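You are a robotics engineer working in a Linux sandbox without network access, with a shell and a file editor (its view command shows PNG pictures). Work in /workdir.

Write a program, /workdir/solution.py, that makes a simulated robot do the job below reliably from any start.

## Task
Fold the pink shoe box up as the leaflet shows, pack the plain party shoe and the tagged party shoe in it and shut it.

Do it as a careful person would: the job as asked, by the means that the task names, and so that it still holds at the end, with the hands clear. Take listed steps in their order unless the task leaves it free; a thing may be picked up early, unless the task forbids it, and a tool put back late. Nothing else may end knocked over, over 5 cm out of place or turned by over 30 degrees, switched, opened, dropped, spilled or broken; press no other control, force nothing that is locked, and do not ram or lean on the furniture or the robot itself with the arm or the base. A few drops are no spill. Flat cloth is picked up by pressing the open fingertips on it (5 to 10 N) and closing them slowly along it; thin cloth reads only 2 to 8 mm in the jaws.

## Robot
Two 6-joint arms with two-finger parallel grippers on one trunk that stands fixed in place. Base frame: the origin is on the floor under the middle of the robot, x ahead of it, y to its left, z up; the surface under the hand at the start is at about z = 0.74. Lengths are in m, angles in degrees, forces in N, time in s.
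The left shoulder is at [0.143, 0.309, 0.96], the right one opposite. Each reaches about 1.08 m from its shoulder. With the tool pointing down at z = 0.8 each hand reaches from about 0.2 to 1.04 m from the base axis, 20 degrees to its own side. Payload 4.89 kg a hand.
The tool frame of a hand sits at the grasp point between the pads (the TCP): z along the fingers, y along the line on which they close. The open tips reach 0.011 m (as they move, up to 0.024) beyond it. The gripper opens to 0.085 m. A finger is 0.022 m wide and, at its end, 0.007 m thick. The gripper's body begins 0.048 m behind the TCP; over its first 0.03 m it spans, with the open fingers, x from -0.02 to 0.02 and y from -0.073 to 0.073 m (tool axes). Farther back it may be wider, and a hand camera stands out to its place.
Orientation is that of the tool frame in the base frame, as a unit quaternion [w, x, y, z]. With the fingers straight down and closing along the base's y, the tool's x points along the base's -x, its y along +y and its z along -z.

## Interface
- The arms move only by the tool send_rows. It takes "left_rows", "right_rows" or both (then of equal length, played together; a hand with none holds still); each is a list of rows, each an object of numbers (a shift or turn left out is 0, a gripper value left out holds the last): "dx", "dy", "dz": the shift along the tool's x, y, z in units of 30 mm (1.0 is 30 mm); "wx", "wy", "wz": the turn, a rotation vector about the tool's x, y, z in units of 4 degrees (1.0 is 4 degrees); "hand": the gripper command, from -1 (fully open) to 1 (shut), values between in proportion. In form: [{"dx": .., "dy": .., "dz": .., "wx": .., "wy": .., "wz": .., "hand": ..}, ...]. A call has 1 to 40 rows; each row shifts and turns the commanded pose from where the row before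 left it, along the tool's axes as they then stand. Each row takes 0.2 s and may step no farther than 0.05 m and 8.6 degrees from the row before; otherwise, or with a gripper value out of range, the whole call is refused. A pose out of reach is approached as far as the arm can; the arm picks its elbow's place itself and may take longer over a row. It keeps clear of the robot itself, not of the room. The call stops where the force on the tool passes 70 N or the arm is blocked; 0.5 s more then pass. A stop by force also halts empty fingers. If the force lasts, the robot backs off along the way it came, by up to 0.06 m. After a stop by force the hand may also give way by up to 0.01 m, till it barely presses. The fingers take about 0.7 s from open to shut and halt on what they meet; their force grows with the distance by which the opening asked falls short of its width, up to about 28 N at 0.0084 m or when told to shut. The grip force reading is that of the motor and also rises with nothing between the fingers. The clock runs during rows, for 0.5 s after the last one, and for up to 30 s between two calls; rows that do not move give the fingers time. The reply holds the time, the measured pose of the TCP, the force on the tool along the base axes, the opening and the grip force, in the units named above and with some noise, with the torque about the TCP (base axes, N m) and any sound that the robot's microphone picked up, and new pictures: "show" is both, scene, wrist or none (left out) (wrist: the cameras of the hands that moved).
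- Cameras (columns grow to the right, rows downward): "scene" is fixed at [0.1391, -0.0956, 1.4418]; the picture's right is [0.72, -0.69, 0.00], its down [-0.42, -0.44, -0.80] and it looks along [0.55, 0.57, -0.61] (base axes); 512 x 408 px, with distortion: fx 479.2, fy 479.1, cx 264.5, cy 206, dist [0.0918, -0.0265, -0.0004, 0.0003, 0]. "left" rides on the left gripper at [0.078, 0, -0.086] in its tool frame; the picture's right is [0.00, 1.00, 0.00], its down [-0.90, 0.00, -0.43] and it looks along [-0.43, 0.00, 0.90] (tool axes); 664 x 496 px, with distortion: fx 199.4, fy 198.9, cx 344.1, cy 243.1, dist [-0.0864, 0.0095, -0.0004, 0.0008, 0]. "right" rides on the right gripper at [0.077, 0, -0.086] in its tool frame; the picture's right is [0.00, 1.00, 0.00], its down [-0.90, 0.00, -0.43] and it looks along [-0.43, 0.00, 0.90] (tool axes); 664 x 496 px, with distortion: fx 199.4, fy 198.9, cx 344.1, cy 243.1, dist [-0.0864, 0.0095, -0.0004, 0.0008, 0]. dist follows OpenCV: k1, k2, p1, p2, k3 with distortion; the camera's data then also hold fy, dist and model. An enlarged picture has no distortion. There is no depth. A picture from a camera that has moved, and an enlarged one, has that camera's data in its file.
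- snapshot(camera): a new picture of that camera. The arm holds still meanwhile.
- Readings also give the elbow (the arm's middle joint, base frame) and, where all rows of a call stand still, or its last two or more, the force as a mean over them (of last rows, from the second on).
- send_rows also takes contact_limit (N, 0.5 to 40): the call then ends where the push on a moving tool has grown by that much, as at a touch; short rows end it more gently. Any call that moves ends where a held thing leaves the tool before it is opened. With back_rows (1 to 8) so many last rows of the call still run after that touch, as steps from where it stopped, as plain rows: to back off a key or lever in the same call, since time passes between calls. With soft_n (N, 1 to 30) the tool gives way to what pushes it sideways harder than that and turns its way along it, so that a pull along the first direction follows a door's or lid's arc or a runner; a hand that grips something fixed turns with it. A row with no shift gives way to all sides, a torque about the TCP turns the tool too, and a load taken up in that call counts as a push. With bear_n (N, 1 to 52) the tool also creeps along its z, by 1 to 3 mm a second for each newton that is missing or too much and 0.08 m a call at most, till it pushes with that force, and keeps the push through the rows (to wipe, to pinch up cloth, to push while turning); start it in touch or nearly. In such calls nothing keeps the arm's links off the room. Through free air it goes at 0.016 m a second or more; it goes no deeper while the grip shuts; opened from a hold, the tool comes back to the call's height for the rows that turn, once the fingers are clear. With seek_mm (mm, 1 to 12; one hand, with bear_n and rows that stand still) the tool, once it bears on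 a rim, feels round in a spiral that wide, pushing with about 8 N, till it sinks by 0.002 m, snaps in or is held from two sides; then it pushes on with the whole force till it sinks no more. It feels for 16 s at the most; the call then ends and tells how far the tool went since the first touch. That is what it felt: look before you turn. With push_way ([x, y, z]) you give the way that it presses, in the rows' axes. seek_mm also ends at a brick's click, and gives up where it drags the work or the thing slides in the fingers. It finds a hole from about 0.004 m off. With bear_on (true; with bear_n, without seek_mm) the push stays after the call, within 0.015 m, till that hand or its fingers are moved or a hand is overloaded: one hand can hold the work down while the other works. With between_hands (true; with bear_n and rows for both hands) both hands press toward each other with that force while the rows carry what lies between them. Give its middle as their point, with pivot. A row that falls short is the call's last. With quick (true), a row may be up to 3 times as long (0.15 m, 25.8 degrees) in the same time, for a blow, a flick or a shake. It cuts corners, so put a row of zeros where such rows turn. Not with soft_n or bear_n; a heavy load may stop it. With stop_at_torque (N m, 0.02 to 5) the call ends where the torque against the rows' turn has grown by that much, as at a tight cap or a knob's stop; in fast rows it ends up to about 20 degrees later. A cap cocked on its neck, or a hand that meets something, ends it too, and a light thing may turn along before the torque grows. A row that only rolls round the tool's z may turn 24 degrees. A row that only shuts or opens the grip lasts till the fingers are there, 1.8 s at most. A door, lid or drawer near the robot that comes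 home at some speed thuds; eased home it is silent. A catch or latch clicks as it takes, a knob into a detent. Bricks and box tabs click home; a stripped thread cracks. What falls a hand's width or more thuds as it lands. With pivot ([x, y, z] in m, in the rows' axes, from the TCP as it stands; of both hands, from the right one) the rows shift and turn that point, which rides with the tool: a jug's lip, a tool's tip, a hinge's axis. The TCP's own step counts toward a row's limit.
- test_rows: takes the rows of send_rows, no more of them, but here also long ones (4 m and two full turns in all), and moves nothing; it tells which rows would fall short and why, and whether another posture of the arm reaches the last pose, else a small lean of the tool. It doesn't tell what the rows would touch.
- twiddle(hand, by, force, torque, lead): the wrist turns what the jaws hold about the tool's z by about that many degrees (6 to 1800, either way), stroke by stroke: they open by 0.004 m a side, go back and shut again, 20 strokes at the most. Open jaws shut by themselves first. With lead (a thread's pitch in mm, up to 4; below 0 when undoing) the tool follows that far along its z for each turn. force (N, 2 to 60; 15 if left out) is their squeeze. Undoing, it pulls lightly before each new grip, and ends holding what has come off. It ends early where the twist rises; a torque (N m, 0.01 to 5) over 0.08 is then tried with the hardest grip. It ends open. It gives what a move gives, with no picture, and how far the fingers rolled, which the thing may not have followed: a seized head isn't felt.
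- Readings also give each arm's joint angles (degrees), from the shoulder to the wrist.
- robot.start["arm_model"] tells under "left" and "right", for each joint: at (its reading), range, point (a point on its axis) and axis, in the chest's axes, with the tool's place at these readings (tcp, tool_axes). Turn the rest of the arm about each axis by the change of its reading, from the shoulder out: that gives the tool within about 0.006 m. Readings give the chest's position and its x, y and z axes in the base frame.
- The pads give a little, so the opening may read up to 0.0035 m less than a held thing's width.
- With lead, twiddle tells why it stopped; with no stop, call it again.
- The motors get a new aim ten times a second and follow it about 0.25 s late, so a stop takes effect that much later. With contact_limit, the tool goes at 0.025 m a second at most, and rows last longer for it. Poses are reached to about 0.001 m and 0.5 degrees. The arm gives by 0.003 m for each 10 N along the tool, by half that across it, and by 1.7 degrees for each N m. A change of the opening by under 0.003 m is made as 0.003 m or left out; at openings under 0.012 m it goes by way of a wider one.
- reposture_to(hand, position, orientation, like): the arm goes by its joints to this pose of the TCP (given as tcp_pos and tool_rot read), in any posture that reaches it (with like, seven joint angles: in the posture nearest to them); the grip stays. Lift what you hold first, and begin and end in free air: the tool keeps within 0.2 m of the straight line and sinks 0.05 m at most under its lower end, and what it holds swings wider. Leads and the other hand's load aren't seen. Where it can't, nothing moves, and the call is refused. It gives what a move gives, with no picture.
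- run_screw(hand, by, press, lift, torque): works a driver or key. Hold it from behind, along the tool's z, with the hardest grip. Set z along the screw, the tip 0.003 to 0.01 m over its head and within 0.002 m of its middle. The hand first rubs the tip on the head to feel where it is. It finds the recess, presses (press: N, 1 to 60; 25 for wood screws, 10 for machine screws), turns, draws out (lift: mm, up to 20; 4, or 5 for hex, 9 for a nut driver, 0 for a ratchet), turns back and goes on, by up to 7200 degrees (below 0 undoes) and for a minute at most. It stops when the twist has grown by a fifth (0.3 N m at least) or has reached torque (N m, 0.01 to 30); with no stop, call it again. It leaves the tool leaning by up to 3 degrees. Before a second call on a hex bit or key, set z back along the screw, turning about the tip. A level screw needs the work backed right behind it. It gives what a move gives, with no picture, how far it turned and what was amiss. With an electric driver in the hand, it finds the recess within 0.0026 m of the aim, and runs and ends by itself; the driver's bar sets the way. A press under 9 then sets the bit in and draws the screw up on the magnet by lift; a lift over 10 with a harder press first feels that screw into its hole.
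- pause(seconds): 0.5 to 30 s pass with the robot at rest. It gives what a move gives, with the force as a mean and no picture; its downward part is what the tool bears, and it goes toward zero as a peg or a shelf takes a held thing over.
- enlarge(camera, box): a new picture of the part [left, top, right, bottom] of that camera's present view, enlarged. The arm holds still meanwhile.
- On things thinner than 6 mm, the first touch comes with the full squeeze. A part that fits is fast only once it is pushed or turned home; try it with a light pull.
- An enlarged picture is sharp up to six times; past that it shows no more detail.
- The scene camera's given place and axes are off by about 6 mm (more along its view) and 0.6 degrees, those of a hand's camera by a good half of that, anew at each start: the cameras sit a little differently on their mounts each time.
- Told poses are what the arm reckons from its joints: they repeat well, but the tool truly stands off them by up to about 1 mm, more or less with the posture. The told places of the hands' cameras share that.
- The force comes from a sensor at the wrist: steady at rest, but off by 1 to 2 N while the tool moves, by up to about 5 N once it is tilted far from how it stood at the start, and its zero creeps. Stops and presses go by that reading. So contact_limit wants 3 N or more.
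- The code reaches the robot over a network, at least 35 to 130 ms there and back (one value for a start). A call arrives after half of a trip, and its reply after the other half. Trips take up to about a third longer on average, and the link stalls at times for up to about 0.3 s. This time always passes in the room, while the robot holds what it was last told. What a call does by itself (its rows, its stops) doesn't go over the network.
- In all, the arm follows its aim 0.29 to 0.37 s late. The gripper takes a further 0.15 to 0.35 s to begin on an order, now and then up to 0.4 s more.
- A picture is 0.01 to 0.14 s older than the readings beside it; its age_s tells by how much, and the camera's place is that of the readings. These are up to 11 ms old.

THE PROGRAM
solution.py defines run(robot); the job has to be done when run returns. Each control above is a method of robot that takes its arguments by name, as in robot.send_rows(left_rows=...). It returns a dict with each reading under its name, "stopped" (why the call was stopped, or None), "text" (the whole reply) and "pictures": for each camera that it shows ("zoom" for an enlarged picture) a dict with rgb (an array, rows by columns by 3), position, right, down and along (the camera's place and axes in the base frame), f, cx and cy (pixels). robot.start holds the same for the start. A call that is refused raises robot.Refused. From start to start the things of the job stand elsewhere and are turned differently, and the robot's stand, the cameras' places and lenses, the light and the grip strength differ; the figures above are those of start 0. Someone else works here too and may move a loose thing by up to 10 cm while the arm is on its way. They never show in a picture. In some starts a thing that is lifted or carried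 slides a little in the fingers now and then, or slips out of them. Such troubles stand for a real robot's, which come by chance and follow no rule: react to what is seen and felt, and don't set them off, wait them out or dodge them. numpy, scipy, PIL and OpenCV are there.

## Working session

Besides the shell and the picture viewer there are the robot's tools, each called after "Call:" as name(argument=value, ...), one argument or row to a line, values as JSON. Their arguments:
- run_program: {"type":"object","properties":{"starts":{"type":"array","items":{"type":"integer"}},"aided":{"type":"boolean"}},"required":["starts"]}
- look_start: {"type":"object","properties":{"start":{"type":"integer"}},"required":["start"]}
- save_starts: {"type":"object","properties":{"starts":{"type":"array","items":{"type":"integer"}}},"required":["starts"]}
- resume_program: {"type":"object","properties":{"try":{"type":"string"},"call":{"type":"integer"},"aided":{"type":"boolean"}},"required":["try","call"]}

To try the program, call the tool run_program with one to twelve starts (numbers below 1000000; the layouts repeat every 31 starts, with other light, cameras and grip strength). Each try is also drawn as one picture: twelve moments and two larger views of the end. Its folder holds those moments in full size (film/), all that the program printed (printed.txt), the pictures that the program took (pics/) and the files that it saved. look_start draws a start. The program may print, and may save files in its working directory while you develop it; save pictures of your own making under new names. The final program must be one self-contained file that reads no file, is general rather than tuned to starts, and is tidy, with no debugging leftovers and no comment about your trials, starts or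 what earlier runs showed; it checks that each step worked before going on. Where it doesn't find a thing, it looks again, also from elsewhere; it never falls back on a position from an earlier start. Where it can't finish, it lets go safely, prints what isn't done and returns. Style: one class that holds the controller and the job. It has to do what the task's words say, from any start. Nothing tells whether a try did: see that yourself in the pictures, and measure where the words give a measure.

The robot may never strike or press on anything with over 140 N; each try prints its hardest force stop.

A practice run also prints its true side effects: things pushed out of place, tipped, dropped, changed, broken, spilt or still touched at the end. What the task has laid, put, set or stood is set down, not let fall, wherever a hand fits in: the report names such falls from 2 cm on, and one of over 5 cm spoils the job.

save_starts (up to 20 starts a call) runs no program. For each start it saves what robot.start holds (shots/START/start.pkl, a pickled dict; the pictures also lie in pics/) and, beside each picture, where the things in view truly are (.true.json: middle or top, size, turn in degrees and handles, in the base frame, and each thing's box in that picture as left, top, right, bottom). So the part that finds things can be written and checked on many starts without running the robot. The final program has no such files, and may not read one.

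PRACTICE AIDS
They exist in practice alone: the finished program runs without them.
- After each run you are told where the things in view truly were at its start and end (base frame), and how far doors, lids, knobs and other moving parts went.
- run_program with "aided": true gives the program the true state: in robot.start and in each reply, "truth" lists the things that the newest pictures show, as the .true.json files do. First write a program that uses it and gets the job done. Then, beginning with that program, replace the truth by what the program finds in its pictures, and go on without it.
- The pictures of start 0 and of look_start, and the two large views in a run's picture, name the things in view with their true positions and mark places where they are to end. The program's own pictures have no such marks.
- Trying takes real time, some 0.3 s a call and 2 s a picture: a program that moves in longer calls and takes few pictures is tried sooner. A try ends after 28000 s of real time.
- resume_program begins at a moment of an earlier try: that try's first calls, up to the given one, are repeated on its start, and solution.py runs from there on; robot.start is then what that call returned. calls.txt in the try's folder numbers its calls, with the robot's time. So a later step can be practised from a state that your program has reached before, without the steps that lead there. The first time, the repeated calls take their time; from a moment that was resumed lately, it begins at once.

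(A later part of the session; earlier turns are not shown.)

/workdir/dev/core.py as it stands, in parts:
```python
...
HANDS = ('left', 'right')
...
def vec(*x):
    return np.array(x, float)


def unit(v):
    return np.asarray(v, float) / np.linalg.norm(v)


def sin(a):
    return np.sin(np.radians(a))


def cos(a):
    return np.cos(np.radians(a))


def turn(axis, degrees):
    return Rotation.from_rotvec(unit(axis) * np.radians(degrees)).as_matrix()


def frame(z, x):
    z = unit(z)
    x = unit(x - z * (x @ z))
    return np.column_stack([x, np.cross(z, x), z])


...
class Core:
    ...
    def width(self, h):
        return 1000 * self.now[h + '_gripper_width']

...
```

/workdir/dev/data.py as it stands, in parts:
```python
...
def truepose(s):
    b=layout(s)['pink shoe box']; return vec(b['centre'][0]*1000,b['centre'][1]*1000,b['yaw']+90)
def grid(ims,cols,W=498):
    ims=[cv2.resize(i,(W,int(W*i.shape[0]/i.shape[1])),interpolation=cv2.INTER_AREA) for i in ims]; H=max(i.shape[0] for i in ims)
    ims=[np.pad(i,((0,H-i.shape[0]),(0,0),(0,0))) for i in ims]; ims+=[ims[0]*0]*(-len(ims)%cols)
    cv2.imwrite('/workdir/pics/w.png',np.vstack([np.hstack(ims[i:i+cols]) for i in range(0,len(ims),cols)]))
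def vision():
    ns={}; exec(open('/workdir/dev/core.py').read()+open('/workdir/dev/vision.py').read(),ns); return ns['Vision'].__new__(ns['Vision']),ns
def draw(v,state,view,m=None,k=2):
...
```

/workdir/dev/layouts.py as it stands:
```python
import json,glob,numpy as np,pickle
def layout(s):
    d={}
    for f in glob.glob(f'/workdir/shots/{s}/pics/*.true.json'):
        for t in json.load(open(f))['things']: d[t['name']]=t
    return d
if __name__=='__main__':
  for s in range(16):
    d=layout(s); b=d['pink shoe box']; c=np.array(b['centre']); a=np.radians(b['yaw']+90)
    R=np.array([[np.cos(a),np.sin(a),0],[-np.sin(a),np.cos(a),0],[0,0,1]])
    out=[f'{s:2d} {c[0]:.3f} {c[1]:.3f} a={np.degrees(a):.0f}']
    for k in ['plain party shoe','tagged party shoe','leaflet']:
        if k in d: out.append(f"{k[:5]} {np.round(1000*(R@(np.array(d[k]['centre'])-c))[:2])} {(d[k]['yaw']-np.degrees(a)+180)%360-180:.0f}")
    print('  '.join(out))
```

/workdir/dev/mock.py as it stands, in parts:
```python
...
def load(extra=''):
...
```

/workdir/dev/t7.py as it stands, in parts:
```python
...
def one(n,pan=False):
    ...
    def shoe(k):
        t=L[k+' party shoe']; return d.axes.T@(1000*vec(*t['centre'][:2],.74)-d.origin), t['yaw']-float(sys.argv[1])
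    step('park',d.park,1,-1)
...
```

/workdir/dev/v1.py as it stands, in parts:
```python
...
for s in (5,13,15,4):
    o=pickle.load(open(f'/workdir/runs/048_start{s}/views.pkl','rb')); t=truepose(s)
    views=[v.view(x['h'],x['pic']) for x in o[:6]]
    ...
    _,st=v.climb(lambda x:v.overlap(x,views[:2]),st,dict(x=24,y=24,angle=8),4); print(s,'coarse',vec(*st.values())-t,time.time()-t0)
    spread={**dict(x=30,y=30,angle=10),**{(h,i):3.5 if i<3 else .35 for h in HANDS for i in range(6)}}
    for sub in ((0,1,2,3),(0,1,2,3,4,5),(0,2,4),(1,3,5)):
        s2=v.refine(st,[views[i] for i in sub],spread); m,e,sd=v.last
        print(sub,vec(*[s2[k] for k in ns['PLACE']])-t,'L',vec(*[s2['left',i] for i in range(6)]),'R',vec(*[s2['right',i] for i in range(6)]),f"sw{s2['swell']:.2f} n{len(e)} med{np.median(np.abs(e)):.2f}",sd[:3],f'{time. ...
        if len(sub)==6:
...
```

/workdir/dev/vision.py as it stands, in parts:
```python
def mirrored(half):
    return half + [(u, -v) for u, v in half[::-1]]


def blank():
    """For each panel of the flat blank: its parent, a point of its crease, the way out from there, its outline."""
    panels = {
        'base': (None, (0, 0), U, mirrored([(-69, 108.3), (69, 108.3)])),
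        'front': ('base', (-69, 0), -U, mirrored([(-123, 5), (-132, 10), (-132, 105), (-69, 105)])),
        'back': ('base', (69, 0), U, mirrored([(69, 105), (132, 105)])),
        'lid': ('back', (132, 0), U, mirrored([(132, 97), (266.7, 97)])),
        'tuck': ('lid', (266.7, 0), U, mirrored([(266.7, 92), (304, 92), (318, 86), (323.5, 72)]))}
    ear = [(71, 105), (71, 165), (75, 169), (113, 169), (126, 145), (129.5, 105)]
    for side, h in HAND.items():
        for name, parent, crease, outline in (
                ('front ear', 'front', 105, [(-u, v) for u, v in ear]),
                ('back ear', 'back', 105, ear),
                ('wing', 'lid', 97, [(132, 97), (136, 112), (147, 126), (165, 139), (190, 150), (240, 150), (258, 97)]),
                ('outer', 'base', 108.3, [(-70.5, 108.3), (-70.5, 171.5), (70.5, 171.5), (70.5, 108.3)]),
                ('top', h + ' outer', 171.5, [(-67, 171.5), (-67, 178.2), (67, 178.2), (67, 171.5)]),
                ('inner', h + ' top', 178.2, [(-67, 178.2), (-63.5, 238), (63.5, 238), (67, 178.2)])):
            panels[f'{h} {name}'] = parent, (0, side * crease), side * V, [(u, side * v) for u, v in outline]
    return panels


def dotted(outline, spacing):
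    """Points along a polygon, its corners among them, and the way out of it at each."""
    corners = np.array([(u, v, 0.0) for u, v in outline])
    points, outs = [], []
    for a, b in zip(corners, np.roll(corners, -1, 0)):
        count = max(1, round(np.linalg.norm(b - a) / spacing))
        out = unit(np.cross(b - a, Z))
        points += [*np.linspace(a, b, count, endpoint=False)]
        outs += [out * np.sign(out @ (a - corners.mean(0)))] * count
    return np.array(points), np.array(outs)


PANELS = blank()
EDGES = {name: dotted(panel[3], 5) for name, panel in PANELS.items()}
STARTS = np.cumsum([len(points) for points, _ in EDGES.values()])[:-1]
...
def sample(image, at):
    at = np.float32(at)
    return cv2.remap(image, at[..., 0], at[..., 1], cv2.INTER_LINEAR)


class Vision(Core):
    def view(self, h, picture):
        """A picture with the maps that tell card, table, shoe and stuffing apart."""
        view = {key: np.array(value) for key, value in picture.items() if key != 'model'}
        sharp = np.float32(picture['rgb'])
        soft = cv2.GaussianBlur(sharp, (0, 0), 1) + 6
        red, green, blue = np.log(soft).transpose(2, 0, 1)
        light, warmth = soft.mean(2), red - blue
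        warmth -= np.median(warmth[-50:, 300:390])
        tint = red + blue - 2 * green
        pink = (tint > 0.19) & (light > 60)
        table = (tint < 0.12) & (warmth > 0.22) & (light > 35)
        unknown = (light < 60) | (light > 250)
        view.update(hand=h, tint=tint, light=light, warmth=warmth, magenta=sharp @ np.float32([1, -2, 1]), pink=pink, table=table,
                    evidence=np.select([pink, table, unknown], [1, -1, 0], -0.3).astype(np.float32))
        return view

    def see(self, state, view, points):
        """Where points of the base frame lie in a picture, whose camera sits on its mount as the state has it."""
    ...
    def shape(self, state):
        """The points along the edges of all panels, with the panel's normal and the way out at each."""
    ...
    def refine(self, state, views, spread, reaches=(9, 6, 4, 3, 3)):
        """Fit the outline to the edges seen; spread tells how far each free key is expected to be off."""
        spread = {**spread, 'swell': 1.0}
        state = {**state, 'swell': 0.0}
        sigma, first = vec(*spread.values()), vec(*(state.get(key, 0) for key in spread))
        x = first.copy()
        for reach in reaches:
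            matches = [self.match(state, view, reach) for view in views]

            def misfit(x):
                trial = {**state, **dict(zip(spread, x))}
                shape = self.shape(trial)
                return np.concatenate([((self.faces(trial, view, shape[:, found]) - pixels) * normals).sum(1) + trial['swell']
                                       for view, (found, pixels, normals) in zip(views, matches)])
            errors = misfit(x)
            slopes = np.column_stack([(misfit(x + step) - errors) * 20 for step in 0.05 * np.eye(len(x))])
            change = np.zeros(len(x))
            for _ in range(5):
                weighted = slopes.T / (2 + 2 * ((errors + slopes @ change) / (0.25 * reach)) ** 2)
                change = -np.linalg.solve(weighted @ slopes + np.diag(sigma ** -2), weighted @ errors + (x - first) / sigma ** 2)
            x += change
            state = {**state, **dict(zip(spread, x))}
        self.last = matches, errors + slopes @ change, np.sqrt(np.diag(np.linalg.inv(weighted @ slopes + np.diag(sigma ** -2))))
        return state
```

View /workdir/pics/w.png

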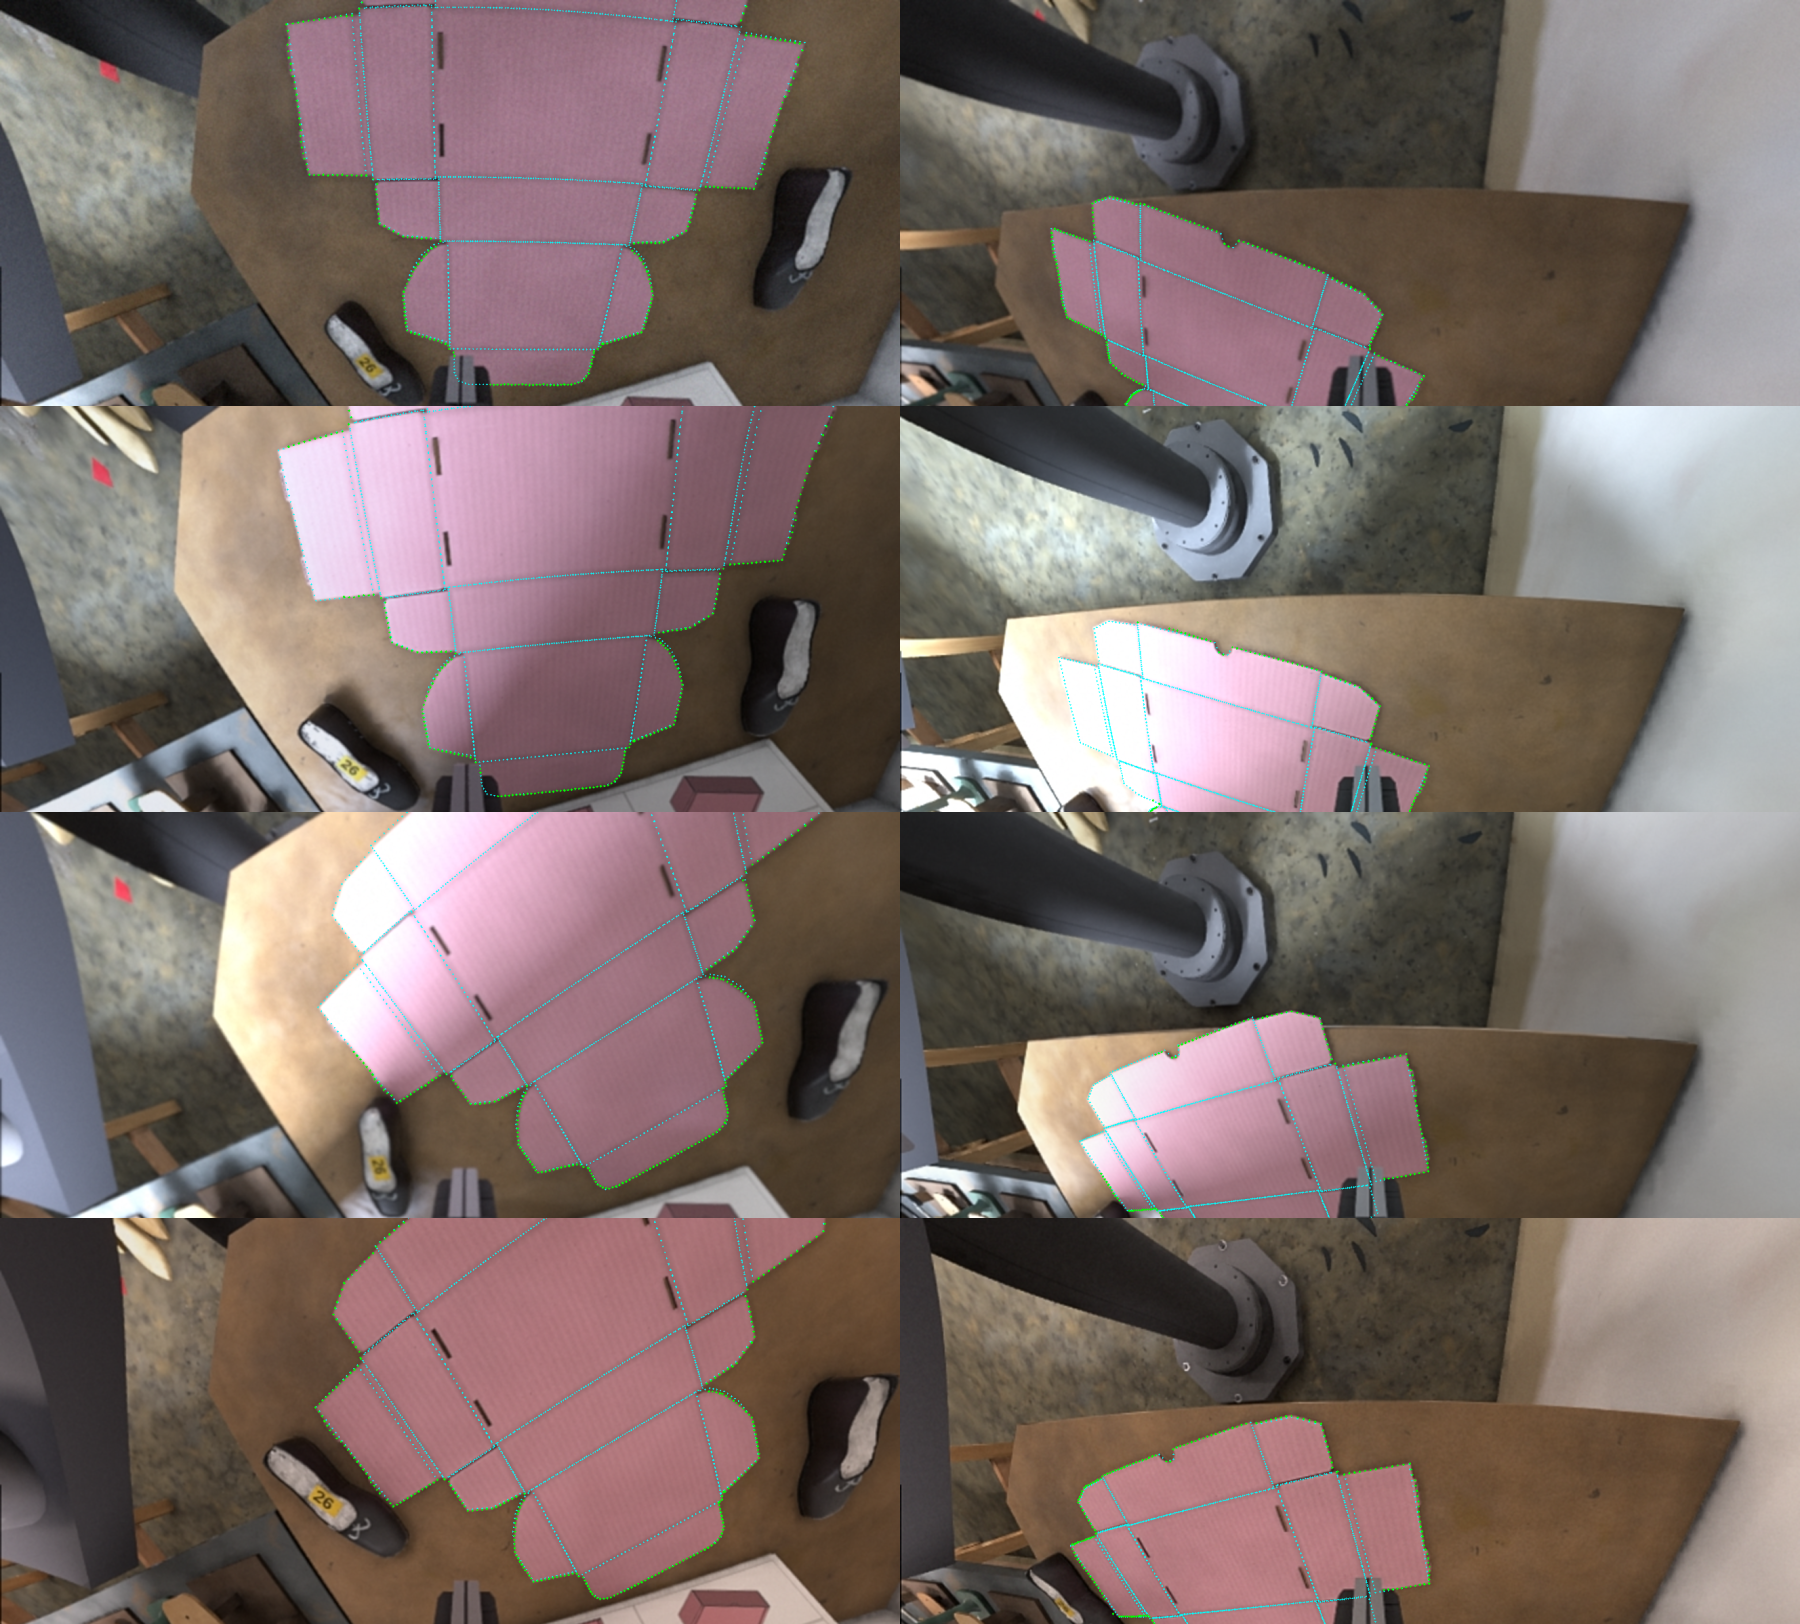

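```bash
cd /workdir; python3 - <<'EOF'
s=open('dev/vision.py').read()
s=s.replace("[(132, 97), (136, 112), (147, 126), (165, 139), (190, 150), (240, 150), (258, 97)]","[(134.5, 97), (139, 111), (149.5, 124.5), (166, 137.5), (190, 150), (240, 150), (259.5, 97)]")
s=s.replace("[(-67, 178.2), (-63.5, 238), (63.5, 238), (67, 178.2)]","[(sign * u, v) for sign in (1, -1) for u, v in tabbed[::sign]]")
s=s.replace("    ear = [(71, 105), (71, 165), (75, 169), (113, 169), (126, 145), (129.5, 105)]","    ear = [(71, 105), (71, 165), (75, 169), (113.5, 169), (126.5, 145), (130, 105)]\n    tabbed = [(66.3, 178.2), (63.2, 238), (50, 238), (48, 240.8), (24, 240.8), (22, 238)]")
s=s.replace("(304, 92), (318, 86), (323.5, 72)","(304, 92), (317.5, 85.5), (323, 72)")
s=s.replace("""        out = unit(np.cross(b - a, Z))
        points += [*np.linspace(a, b, count, endpoint=False)]
        outs += [out * np.sign(out @ (a - corners.mean(0)))] * count
""","""        points += [*np.linspace(a, b, count, endpoint=False)]
        outs += [unit(np.cross(b - a, winding))] * count
""").replace("    points, outs = [], []\n","    points, outs, winding = [], [], np.cross(corners, np.roll(corners, -1, 0)).sum(0)\n")
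s=s.replace("""        spread = {**spread, 'swell': 1.0}
        state = {**state, 'swell': 0.0}
""","""        spread = {**spread, **{(view['hand'], 'blur'): 0.7 for view in views}}
""").replace("+ trial['swell']","+ trial[view['hand'], 'blur']")
open('dev/vision.py','w').write(s)
t=open('dev/v1.py').read()
t=t.replace("sw{s2['swell']:.2f}","sw{s2.get(('left','blur'),0):.1f} {s2.get(('right','blur'),0):.1f}").replace("3.5 if i<3 else .35","(2,2,5,.3,.3,.3)[i]")
open('dev/v1.py','w').write(t)
EOF
cd dev; python3 v1.py
```

```text
5 coarse [-6. -2.  0.] 0.04153776168823242
(0, 1, 2, 3) [-0.18 -0.   -0.16] L [ 1.73  1.1   2.67 -0.56  0.33  0.18] R [ 2.33  0.66 -6.13 -0.28  0.34 -0.2 ] sw0.9 0.5 n1007 med0.31 [0.17 0.2  0.06] 0.1
(0, 1, 2, 3, 4, 5) [-0.26 -0.09 -0.12] L [ 1.43  1.03  2.78 -0.57  0.35  0.16] R [ 2.67  0.6  -5.91 -0.27  0.33 -0.28] sw0.9 0.4 n1509 med0.29 [0.14 0.16 0.05] 0.3
(0, 2, 4) [0.67 1.24 0.02] L [ 1.75  1.2   4.66 -0.45  0.41  0.01] R [0. 0. 0. 0. 0. 0.] sw0.3 0.0 n724 med0.17 [0.43 0.33 0.2 ] 0.4
(1, 3, 5) [-0.65 -0.79 -0.09] L [0. 0. 0. 0. 0. 0.] R [ 2.26  0.68 -5.26 -0.24  0.33 -0.27] sw0.0 0.2 n793 med0.20 [0.28 0.18 0.09] 0.5
13 coarse [3. 1. 0.] 0.04777693748474121
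(0, 1, 2, 3) [ 0.61  0.57 -0.34] L [ 1.36 -0.04  0.03  0.07 -0.25  0.26] R [ 1.01  0.44  8.59 -0.1   0.03  0.17] sw0.1 0.4 n807 med0.21 [0.19 0.22 0.06] 0.2
(0, 1, 2, 3, 4, 5) [ 0.6   0.5  -0.33] L [ 0.7   0.14 -0.5   0.06 -0.15  0.27] R [ 0.34 -0.16  8.46 -0.21  0.13  0.21] sw0.3 0.4 n1124 med0.20 [0.17 0.2  0.05] 0.3
(0, 2, 4) [ 1.38  0.24 -0.03] L [ 0.42  0.17 -0.34  0.07 -0.05 -0.02] R [0. 0. 0. 0. 0. 0.] sw0.2 0.0 n550 med0.18 [0.48 0.37 0.21] 0.4
(1, 3, 5) [-0.3  0.5 -0.1] L [0. 0. 0. 0. 0. 0.] R [ 0.3  -0.09  8.5  -0.2   0.17  0.02] sw0.0 0.4 n567 med0.21 [0.51 0.27 0.15] 0.5
15 coarse [0. 1. 0.] 0.05495572090148926
(0, 1, 2, 3) [-1.62 -0.77 -0.04] L [-1.28  2.17 -0.56 -0.08 -0.11 -0.26] R [ 1.45 -0.6  -0.89 -0.35 -0.09 -0.08] sw0.0 0.2 n859 med0.15 [0.15 0.22 0.06] 0.2
(0, 1, 2, 3, 4, 5) [-1.48 -0.46 -0.15] L [-1.61  2.16 -0.29 -0.06 -0.11 -0.15] R [ 1.8  -0.25 -1.08 -0.29 -0.17  0.03] sw-0.1 0.4 n1206 med0.20 [0.14 0.19 0.05] 0.3
(0, 2, 4) [-2.54 -0.03 -0.6 ] L [-1.05  2.25 -0.57 -0.06 -0.28  0.25] R [0. 0. 0. 0. 0. 0.] sw-0.0 0.0 n623 med0.16 [0.41 0.34 0.19] 0.4
(1, 3, 5) [-0.67 -0.39 -0.32] L [0. 0. 0. 0. 0. 0.] R [ 1.94 -0.2  -1.27 -0.31 -0.22  0.18] sw0.0 0.4 n588 med0.18 [0.45 0.29 0.13] 0.5
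4 coarse [0. 1. 0.] 0.05081439018249512
(0, 1, 2, 3) [0.1  1.28 0.39] L [-0.43  0.95  7.35 -0.16  0.02  0.05] R [ 0.71 -0.94 -0.12  0.22  0.23 -0.16] sw0.3 0.5 n1040 med0.23 [0.14 0.2  0.05] 0.2
(0, 1, 2, 3, 4, 5) [0.08 1.3  0.4 ] L [-0.72  0.87  7.11 -0.2   0.06  0.03] R [ 0.59 -1.29 -0.19  0.15  0.27 -0.16] sw0.4 0.5 n1522 med0.22 [0.12 0.16 0.04] 0.3
(0, 2, 4) [0.45 2.07 0.4 ] L [-0.82  0.97  7.79 -0.13  0.11 -0.01] R [0. 0. 0. 0. 0. 0.] sw0.1 0.0 n742 med0.17 [0.37 0.31 0.17] 0.4
(1, 3, 5) [-0.73  0.79  0.59] L [0. 0. 0. 0. 0. 0.] R [ 0.35 -1.08  0.28  0.19  0.31 -0.32] sw0.0 0.4 n783 med0.19 [0.31 0.21 0.1 ] 0.5
base 
front (-128,8)+1.1 (-132,10)+0.6 (-132,-10)+1.1 (-128,-8)+1.1 (-123,0)+0.9
back 
lid (267,97)+0.4 (262,-97)-0.5
tuck (267,92)-0.8 (318,86)+0.4 (318,-86)+0.6
left front ear (-127,140)-0.4
left back ear (75,169)+0.4
left wing (166,138)+0.6 (235,150)-0.4
left outer (70,172)+0.7
left top (-67,172)-1.0 (67,178)+0.6
left inner (50,238)-0.6 (22,238)-0.4 (17,238)-0.4 (2,238)-0.4 (-2,238)-0.4 (-7,238)-0.4 (-50,238)-0.6 (-59,238)-0.4
```

```bash
cd /workdir; cat > dev/v2.py <<'EOF'
from data import *
v,ns=vision(); ims=[]
for s in (5,4):
    o=pickle.load(open(f'/workdir/runs/048_start{s}/views.pkl','rb')); t=truepose(s)
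    views=[v.view(x['h'],x['pic']) for x in o]
    spread={**dict(x=30,y=30,angle=10),**{(h,i):(2,2,5,.3,.3,.3)[i] for h in HANDS for i in range(6)}}
    st=v.refine(dict(zip(ns['PLACE'],t)),views[:6],spread)
    for k,ids in (('tagged',(9,3,1)),('plain',(8,1))):
        sh=layout(s)[k+' party shoe']; c=1000*vec(*sh['centre']); c[2]=740; R=turn(Z,sh['yaw'])
        for i in ids:
          for z in ((33,) if i!=9 else (33,15)):
            g=np.stack(np.meshgrid(np.arange(-110,110,.4),np.arange(60,-60,-.4)),-1); P=np.dstack([g,np.full(g.shape[:2],z)])@R.T+c
            im=ns['sample'](views[i]['rgb'],v.see(st,views[i],P))[:,:,::-1]; im=np.uint8(255*(im/255)**.7).copy()
            for x in range(-100,101,20): cv2.line(im,(int((x+110)*2.5),0),(int((x+110)*2.5),300),(255,255,0) if x else (0,0,255),1)
            for y in range(-40,41,20): cv2.line(im,(0,int((60-y)*2.5)),(550,int((60-y)*2.5)),(255,255,0) if y else (0,0,255),1)
            cv2.putText(im,f"{k} z{z} cam{(R.T@(1000*views[i]['position']-c)).round()}",(5,18),0,.6,(255,255,255),2); ims.append(im)
grid(ims,3,550)
EOF
cd dev; python3 v2.py
```

```text
(no output)
```

View /workdir/pics/w.png

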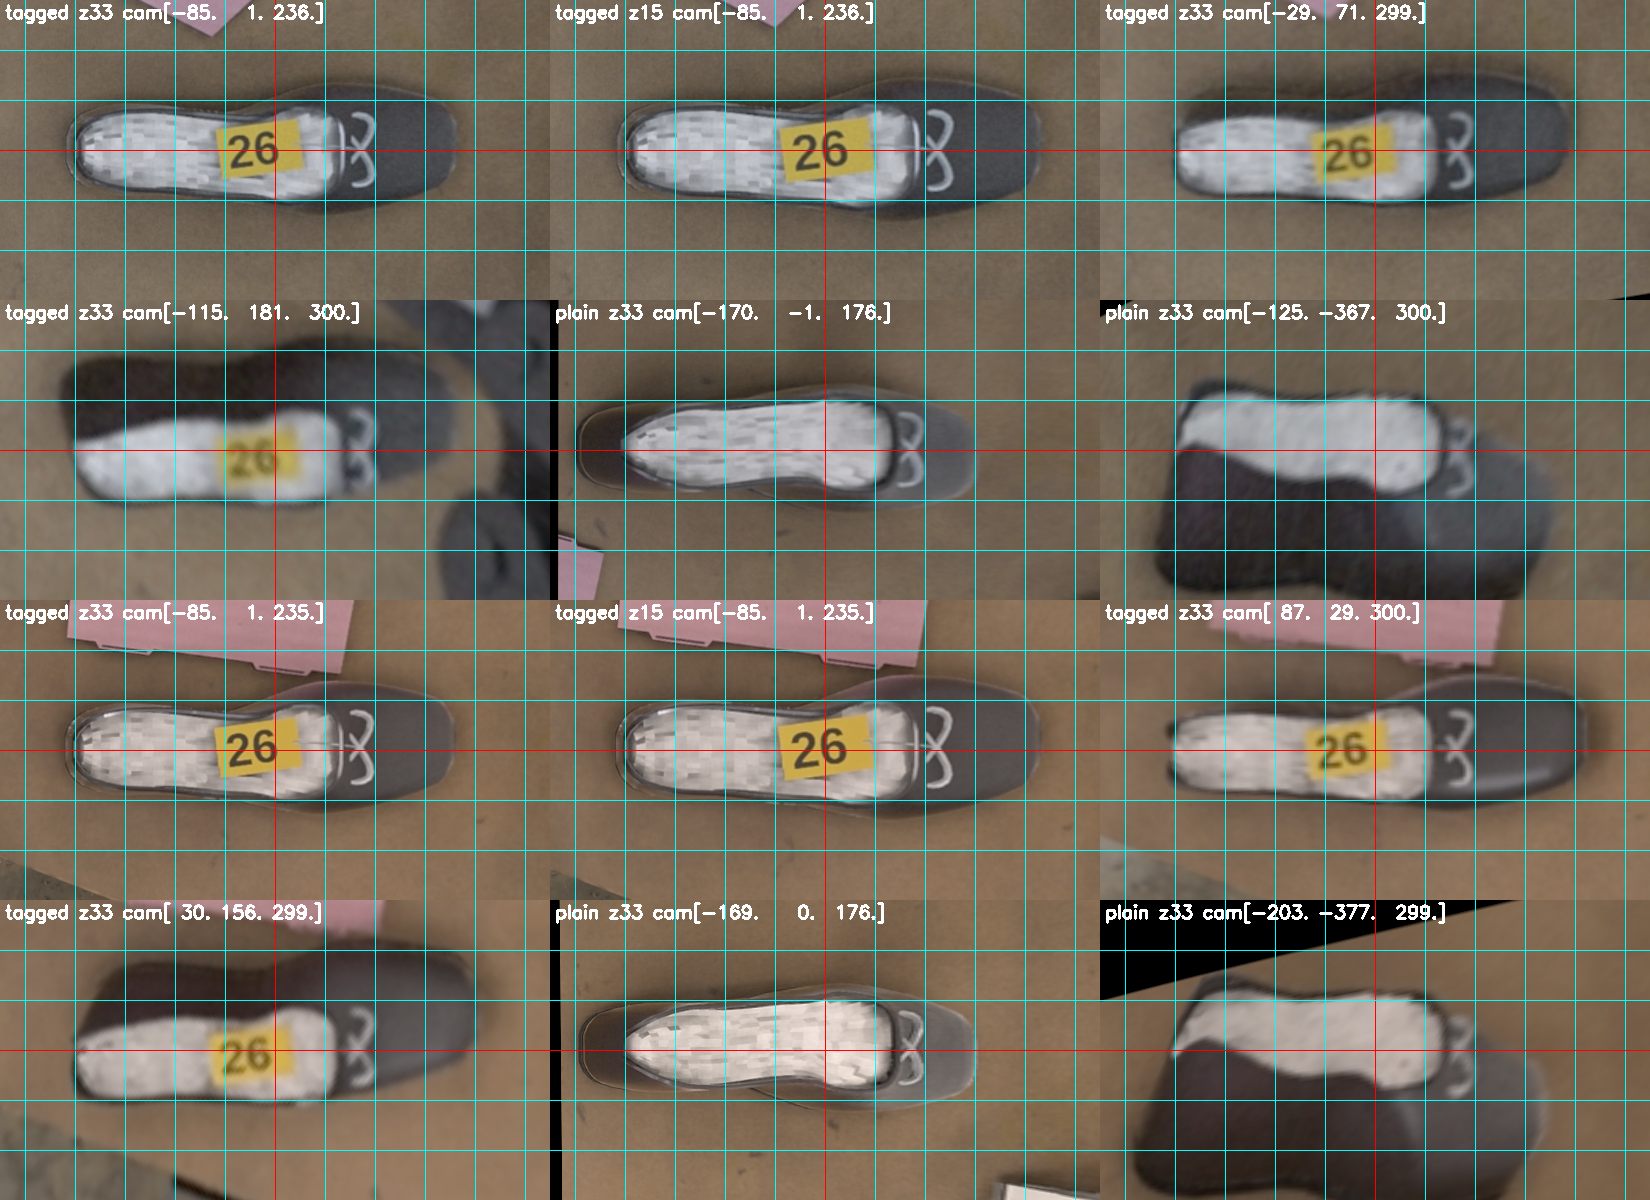

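```bash
cd /workdir; cat >> dev/vision.py <<'EOF'

    def shoe_score(self, views, places, fine=True):
        """How well an upright shoe fits the pictures at each place (x, y, z of its sole, heading)."""
        places = np.atleast_2d(places)
        c, s = cos(places[:, 3:]), sin(places[:, 3:])
        total = count = 1e-6
        for view in views:
            def read(key, part):
                x, y, z = SHOE[part][::1 if fine else 3].T
                points = np.stack([c * x - s * y, s * x + c * y, z + 0 * c], -1) + places[:, None, :3]
                return sample(view[key], self.see(self.state, view, points))
            weight = read('open', 'stuffing').mean(1) ** 4
            contrast = np.clip(read('log light', 'stuffing').mean(1) - read('log light', 'upper').mean(1), -1, 1.3)
            around = np.maximum(read('ground', 'low ring'), read('ground', 'high ring')).mean(1)
            inside = read('ground', 'upper').mean(1) + 0.5 * read('ground', 'stuffing').mean(1)
            total, count = total + weight * (contrast + around - inside), count + weight
        return total / np.maximum(count, 0.7)

    def find_shoe(self, views, spots):
        """The score and the place of the best fit of a shoe, searched from the spots that its sole may stand on."""
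        places = np.array([[*spot, heading] for spot in spots for heading in range(0, 360, 20)])
        scores = np.concatenate([self.shoe_score(views, part, False) for part in np.array_split(places, len(places) // 5000 + 1)])
        steps = np.array([[x, y, 0, a] for x in (-1, 0, 1) for y in (-1, 0, 1) for a in (-0.8, 0, 0.8)])
        found = []
        for place in places[np.argsort(scores)[-12:]]:
            for size in (8, 8, 4, 4, 4, 2, 2, 1, 1):
                scores = self.shoe_score(views, place + size * steps)
                place = place + size * steps[scores.argmax()]
            found.append((scores.max(), place))
        return max(found, key=lambda pair: pair[0])

    def survey(self, views):
        """The outline of the table's top, as a convex polygon in the base frame."""
        way = np.arange(-700, 700, 5.0)
        corner = vec(self.state['x'], self.state['y']) + way[0]
        points = np.dstack([*np.meshgrid(way + self.state['x'], way + self.state['y']), np.full((len(way),) * 2, 740)])
        votes = sum(sample(view['open'] * (view['ground'] - 0.5), self.see(self.state, view, points)) for view in views)
        top = cv2.morphologyEx(np.uint8(votes > 0.1), cv2.MORPH_OPEN, np.ones((5, 5)))
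        outline = max(cv2.findContours(top, cv2.RETR_EXTERNAL, cv2.CHAIN_APPROX_NONE)[0], key=cv2.contourArea)
        self.dbg = votes, top
        return np.float32(cv2.convexHull(outline)[:, 0] * 5 + corner)
EOF
python3 - <<'EOF'
s=open('/workdir/dev/vision.py').read()
s=s.replace('''PANELS = blank()
''','''def shoe():
    """Points of a shoe that stands on the origin with its toe along x: on its stuffing, on its upper and round it."""
    sole = mirrored([(-83, 11), (-68, 21), (-15, 21), (8, 26), (40, 29), (68, 21), (83, 9)])
    edge, outs = dotted(sole, 9)
    height = np.interp(edge[:, :1], (-83, -50, 20, 83), (36, 31, 28, 10)) * Z
    return {'stuffing': np.array([(x, y, 33) for x in range(-70, 21, 9) for y in (-10, 0, 10)]),
            'upper': np.vstack([[(x, y, 45 - 0.42 * x) for x in (46, 55, 64, 73) for y in (-12, -4, 4, 12)],
                                [(29, y, 30) for y in (-12, -7, 7, 12)], (edge - 3 * outs + 0.7 * height)[::2]]),
            'low ring': edge + 4 * outs, 'high ring': edge + 3 * outs + height}


PANELS, SHOE = blank(), shoe()
''')
s=s.replace('''        view.update(hand=h,''','''        clear = np.ones_like(light)
        if 'dist' in view:
            spread = self.width(h) * 1.6
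            cv2.fillPoly(clear, [np.int32([(view['cx'] + side * x, view['cy'] + y) for side in (1, -1) for x, y in
                                           [(20 + spread, 10), (60 + spread, 55), (260 + spread, 170), (250 + spread, 270), (0, 270),
                                            (0, 130 * (spread > 50) + 10), (0.3 * spread, 130 * (spread > 50) + 10), (0.4 * spread, 10)][::side]])], 0)
        view['open'], view['log light'] = clear, np.log(light)
        view['ground'] = cv2.GaussianBlur(np.float32(pink | table) + 0.5 * np.float32(~(pink | table) & (light > 250)), (0, 0), 1)
        view.update(hand=h,''')
open('/workdir/dev/vision.py','w').write(s)
EOF
cat > dev/v3.py <<'EOF'
from data import *
import time
v,ns=vision(); ims=[]; np.set_printoptions(precision=1)
for s in (5,13,15,4):
    o=pickle.load(open(f'/workdir/runs/048_start{s}/views.pkl','rb')); t=truepose(s); views=[]
    for i,x in enumerate(o):
        v.now={h+'_gripper_width':0 if i<6 else .08 for h in HANDS}; views.append(v.view(x['h'],x['pic']))
    spread={**dict(x=30,y=30,angle=10),**{(h,i):(2,2,5,.3,.3,.3)[i] for h in HANDS for i in range(6)}}
    v.state=v.refine(dict(zip(ns['PLACE'],t)),views[:6],spread)
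    hull=v.survey(views[:6]); votes,top=v.dbg
    im=cv2.cvtColor(np.uint8(np.clip(128+60*votes,0,255)),cv2.COLOR_GRAY2BGR); cv2.polylines(im,[np.int32((hull-t[:2]+700)/5)],True,(0,0,255),1); ims.append(im[::-1].copy())
    r=cv2.minAreaRect(hull); print(s,'rect',np.round(r[1]),r[2]%90)
    for k,side in (('plain',1),('tagged',-1)):
        sh=layout(s)[k+' party shoe']; tr=vec(*1000*vec(*sh['centre'][:2]),740,sh['yaw'])
        spots=[(x,y,740) for x in np.arange(300,1200,16) for y in np.arange(-600,600,16) if cv2.pointPolygonTest(hull,(float(x),float(y)),True)>10 and side*((x-t[0])+(y-t[1]))>0]
        for ids in ((0,1,2,3),(4,5),(6 if side>0 else 7,)):
            t0=time.time(); sc,p=v.find_shoe([views[i] for i in ids],spots); e=p-tr; e[3]=(e[3]+180)%360-180; e[:3]=turn(Z,tr[3]).T@e[:3]
            print('  ',k,ids,f'{sc:.2f}',e[[0,1,3]],f'{time.time()-t0:.1f}s', 'true score',v.shoe_score([views[i] for i in ids],tr))
    for i in (1,4,7): ims.append(np.uint8(np.dstack([views[i]['ground']*255,views[i]['open']*100+views[i]['light']*.6,views[i]['light']]).clip(0,255)))
grid(ims,4,440)
EOF
cd dev; python3 v3.py
```

```text
5 rect [1149.  732.] 45.0
   plain (0, 1, 2, 3) 1.68 [-331.8  181.8  163.6] 0.7s true score [1.4]
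   plain (4, 5) 1.34 [ -17.9    2.  -157.2] 0.3s true score [1.1]
   plain (6,) 1.78 [-86.9 206.1 177.2] 0.2s true score [1.6]
   tagged (0, 1, 2, 3) 1.72 [ 2.6 -1.7  2. ] 0.7s true score [1.5]
   tagged (4, 5) 1.18 [-35.2  -8.5  42. ] 0.4s true score [0.9]
   tagged (7,) 1.93 [-143.2 -307.3 -102.8] 0.2s true score [1.5]
13 rect [1184.  728.] 45.0
   plain (0, 1, 2, 3) 1.72 [-329.6  276.4  161.2] 0.7s true score [1.4]
   plain (4, 5) 1.34 [ -17.7    0.2 -163.6] 0.3s true score [1.]
   plain (6,) 1.86 [ -94.1  216.6 -179.6] 0.2s true score [1.5]
   tagged (0, 1, 2, 3) 1.63 [125.7 -33.7 -58.8] 0.8s true score [1.4]
   tagged (4, 5) 1.37 [-30.2 -19.7 112.4] 0.4s true score [0.9]
   tagged (7,) 1.86 [-169.9 -259.7 -106. ] 0.2s true score [1.7]
15 rect [1164.  765.] 45.40066146850586
   plain (0, 1, 2, 3) 1.65 [-343.6  170.5 -174.6] 0.8s true score [1.5]
   plain (4, 5) 1.23 [ -7.7   2.4 -12.2] 0.4s true score [1.]
   plain (6,) 1.78 [-85.1 196.8 169.4] 0.2s true score [1.5]
   tagged (0, 1, 2, 3) 1.60 [290.5 193.2  22.4] 0.8s true score [1.1]
   tagged (4, 5) 1.45 [-102.9   86.9  -72. ] 0.4s true score [0.5]
   tagged (7,) 1.63 [-158.6 -176.4  169.6] 0.2s true score [1.2]
4 rect [1085.  742.] 45.0
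   plain (0, 1, 2, 3) 1.78 [-260.9  236.5  164.4] 0.8s true score [1.3]
   plain (4, 5) 1.66 [-307.8  249.4  142.8] 0.4s true score [1.]
   plain (6,) 1.78 [-122.7  184.6  176.4] 0.2s true score [1.5]
   tagged (0, 1, 2, 3) 1.70 [ 409.5 -123.1 -114.4] 0.7s true score [1.3]
   tagged (4, 5) 1.21 [  1.   12.5 176.8] 0.4s true score [0.9]
   tagged (7,) 1.44 [-148.6  289.6  100. ] 0.2s true score [1.4]
```

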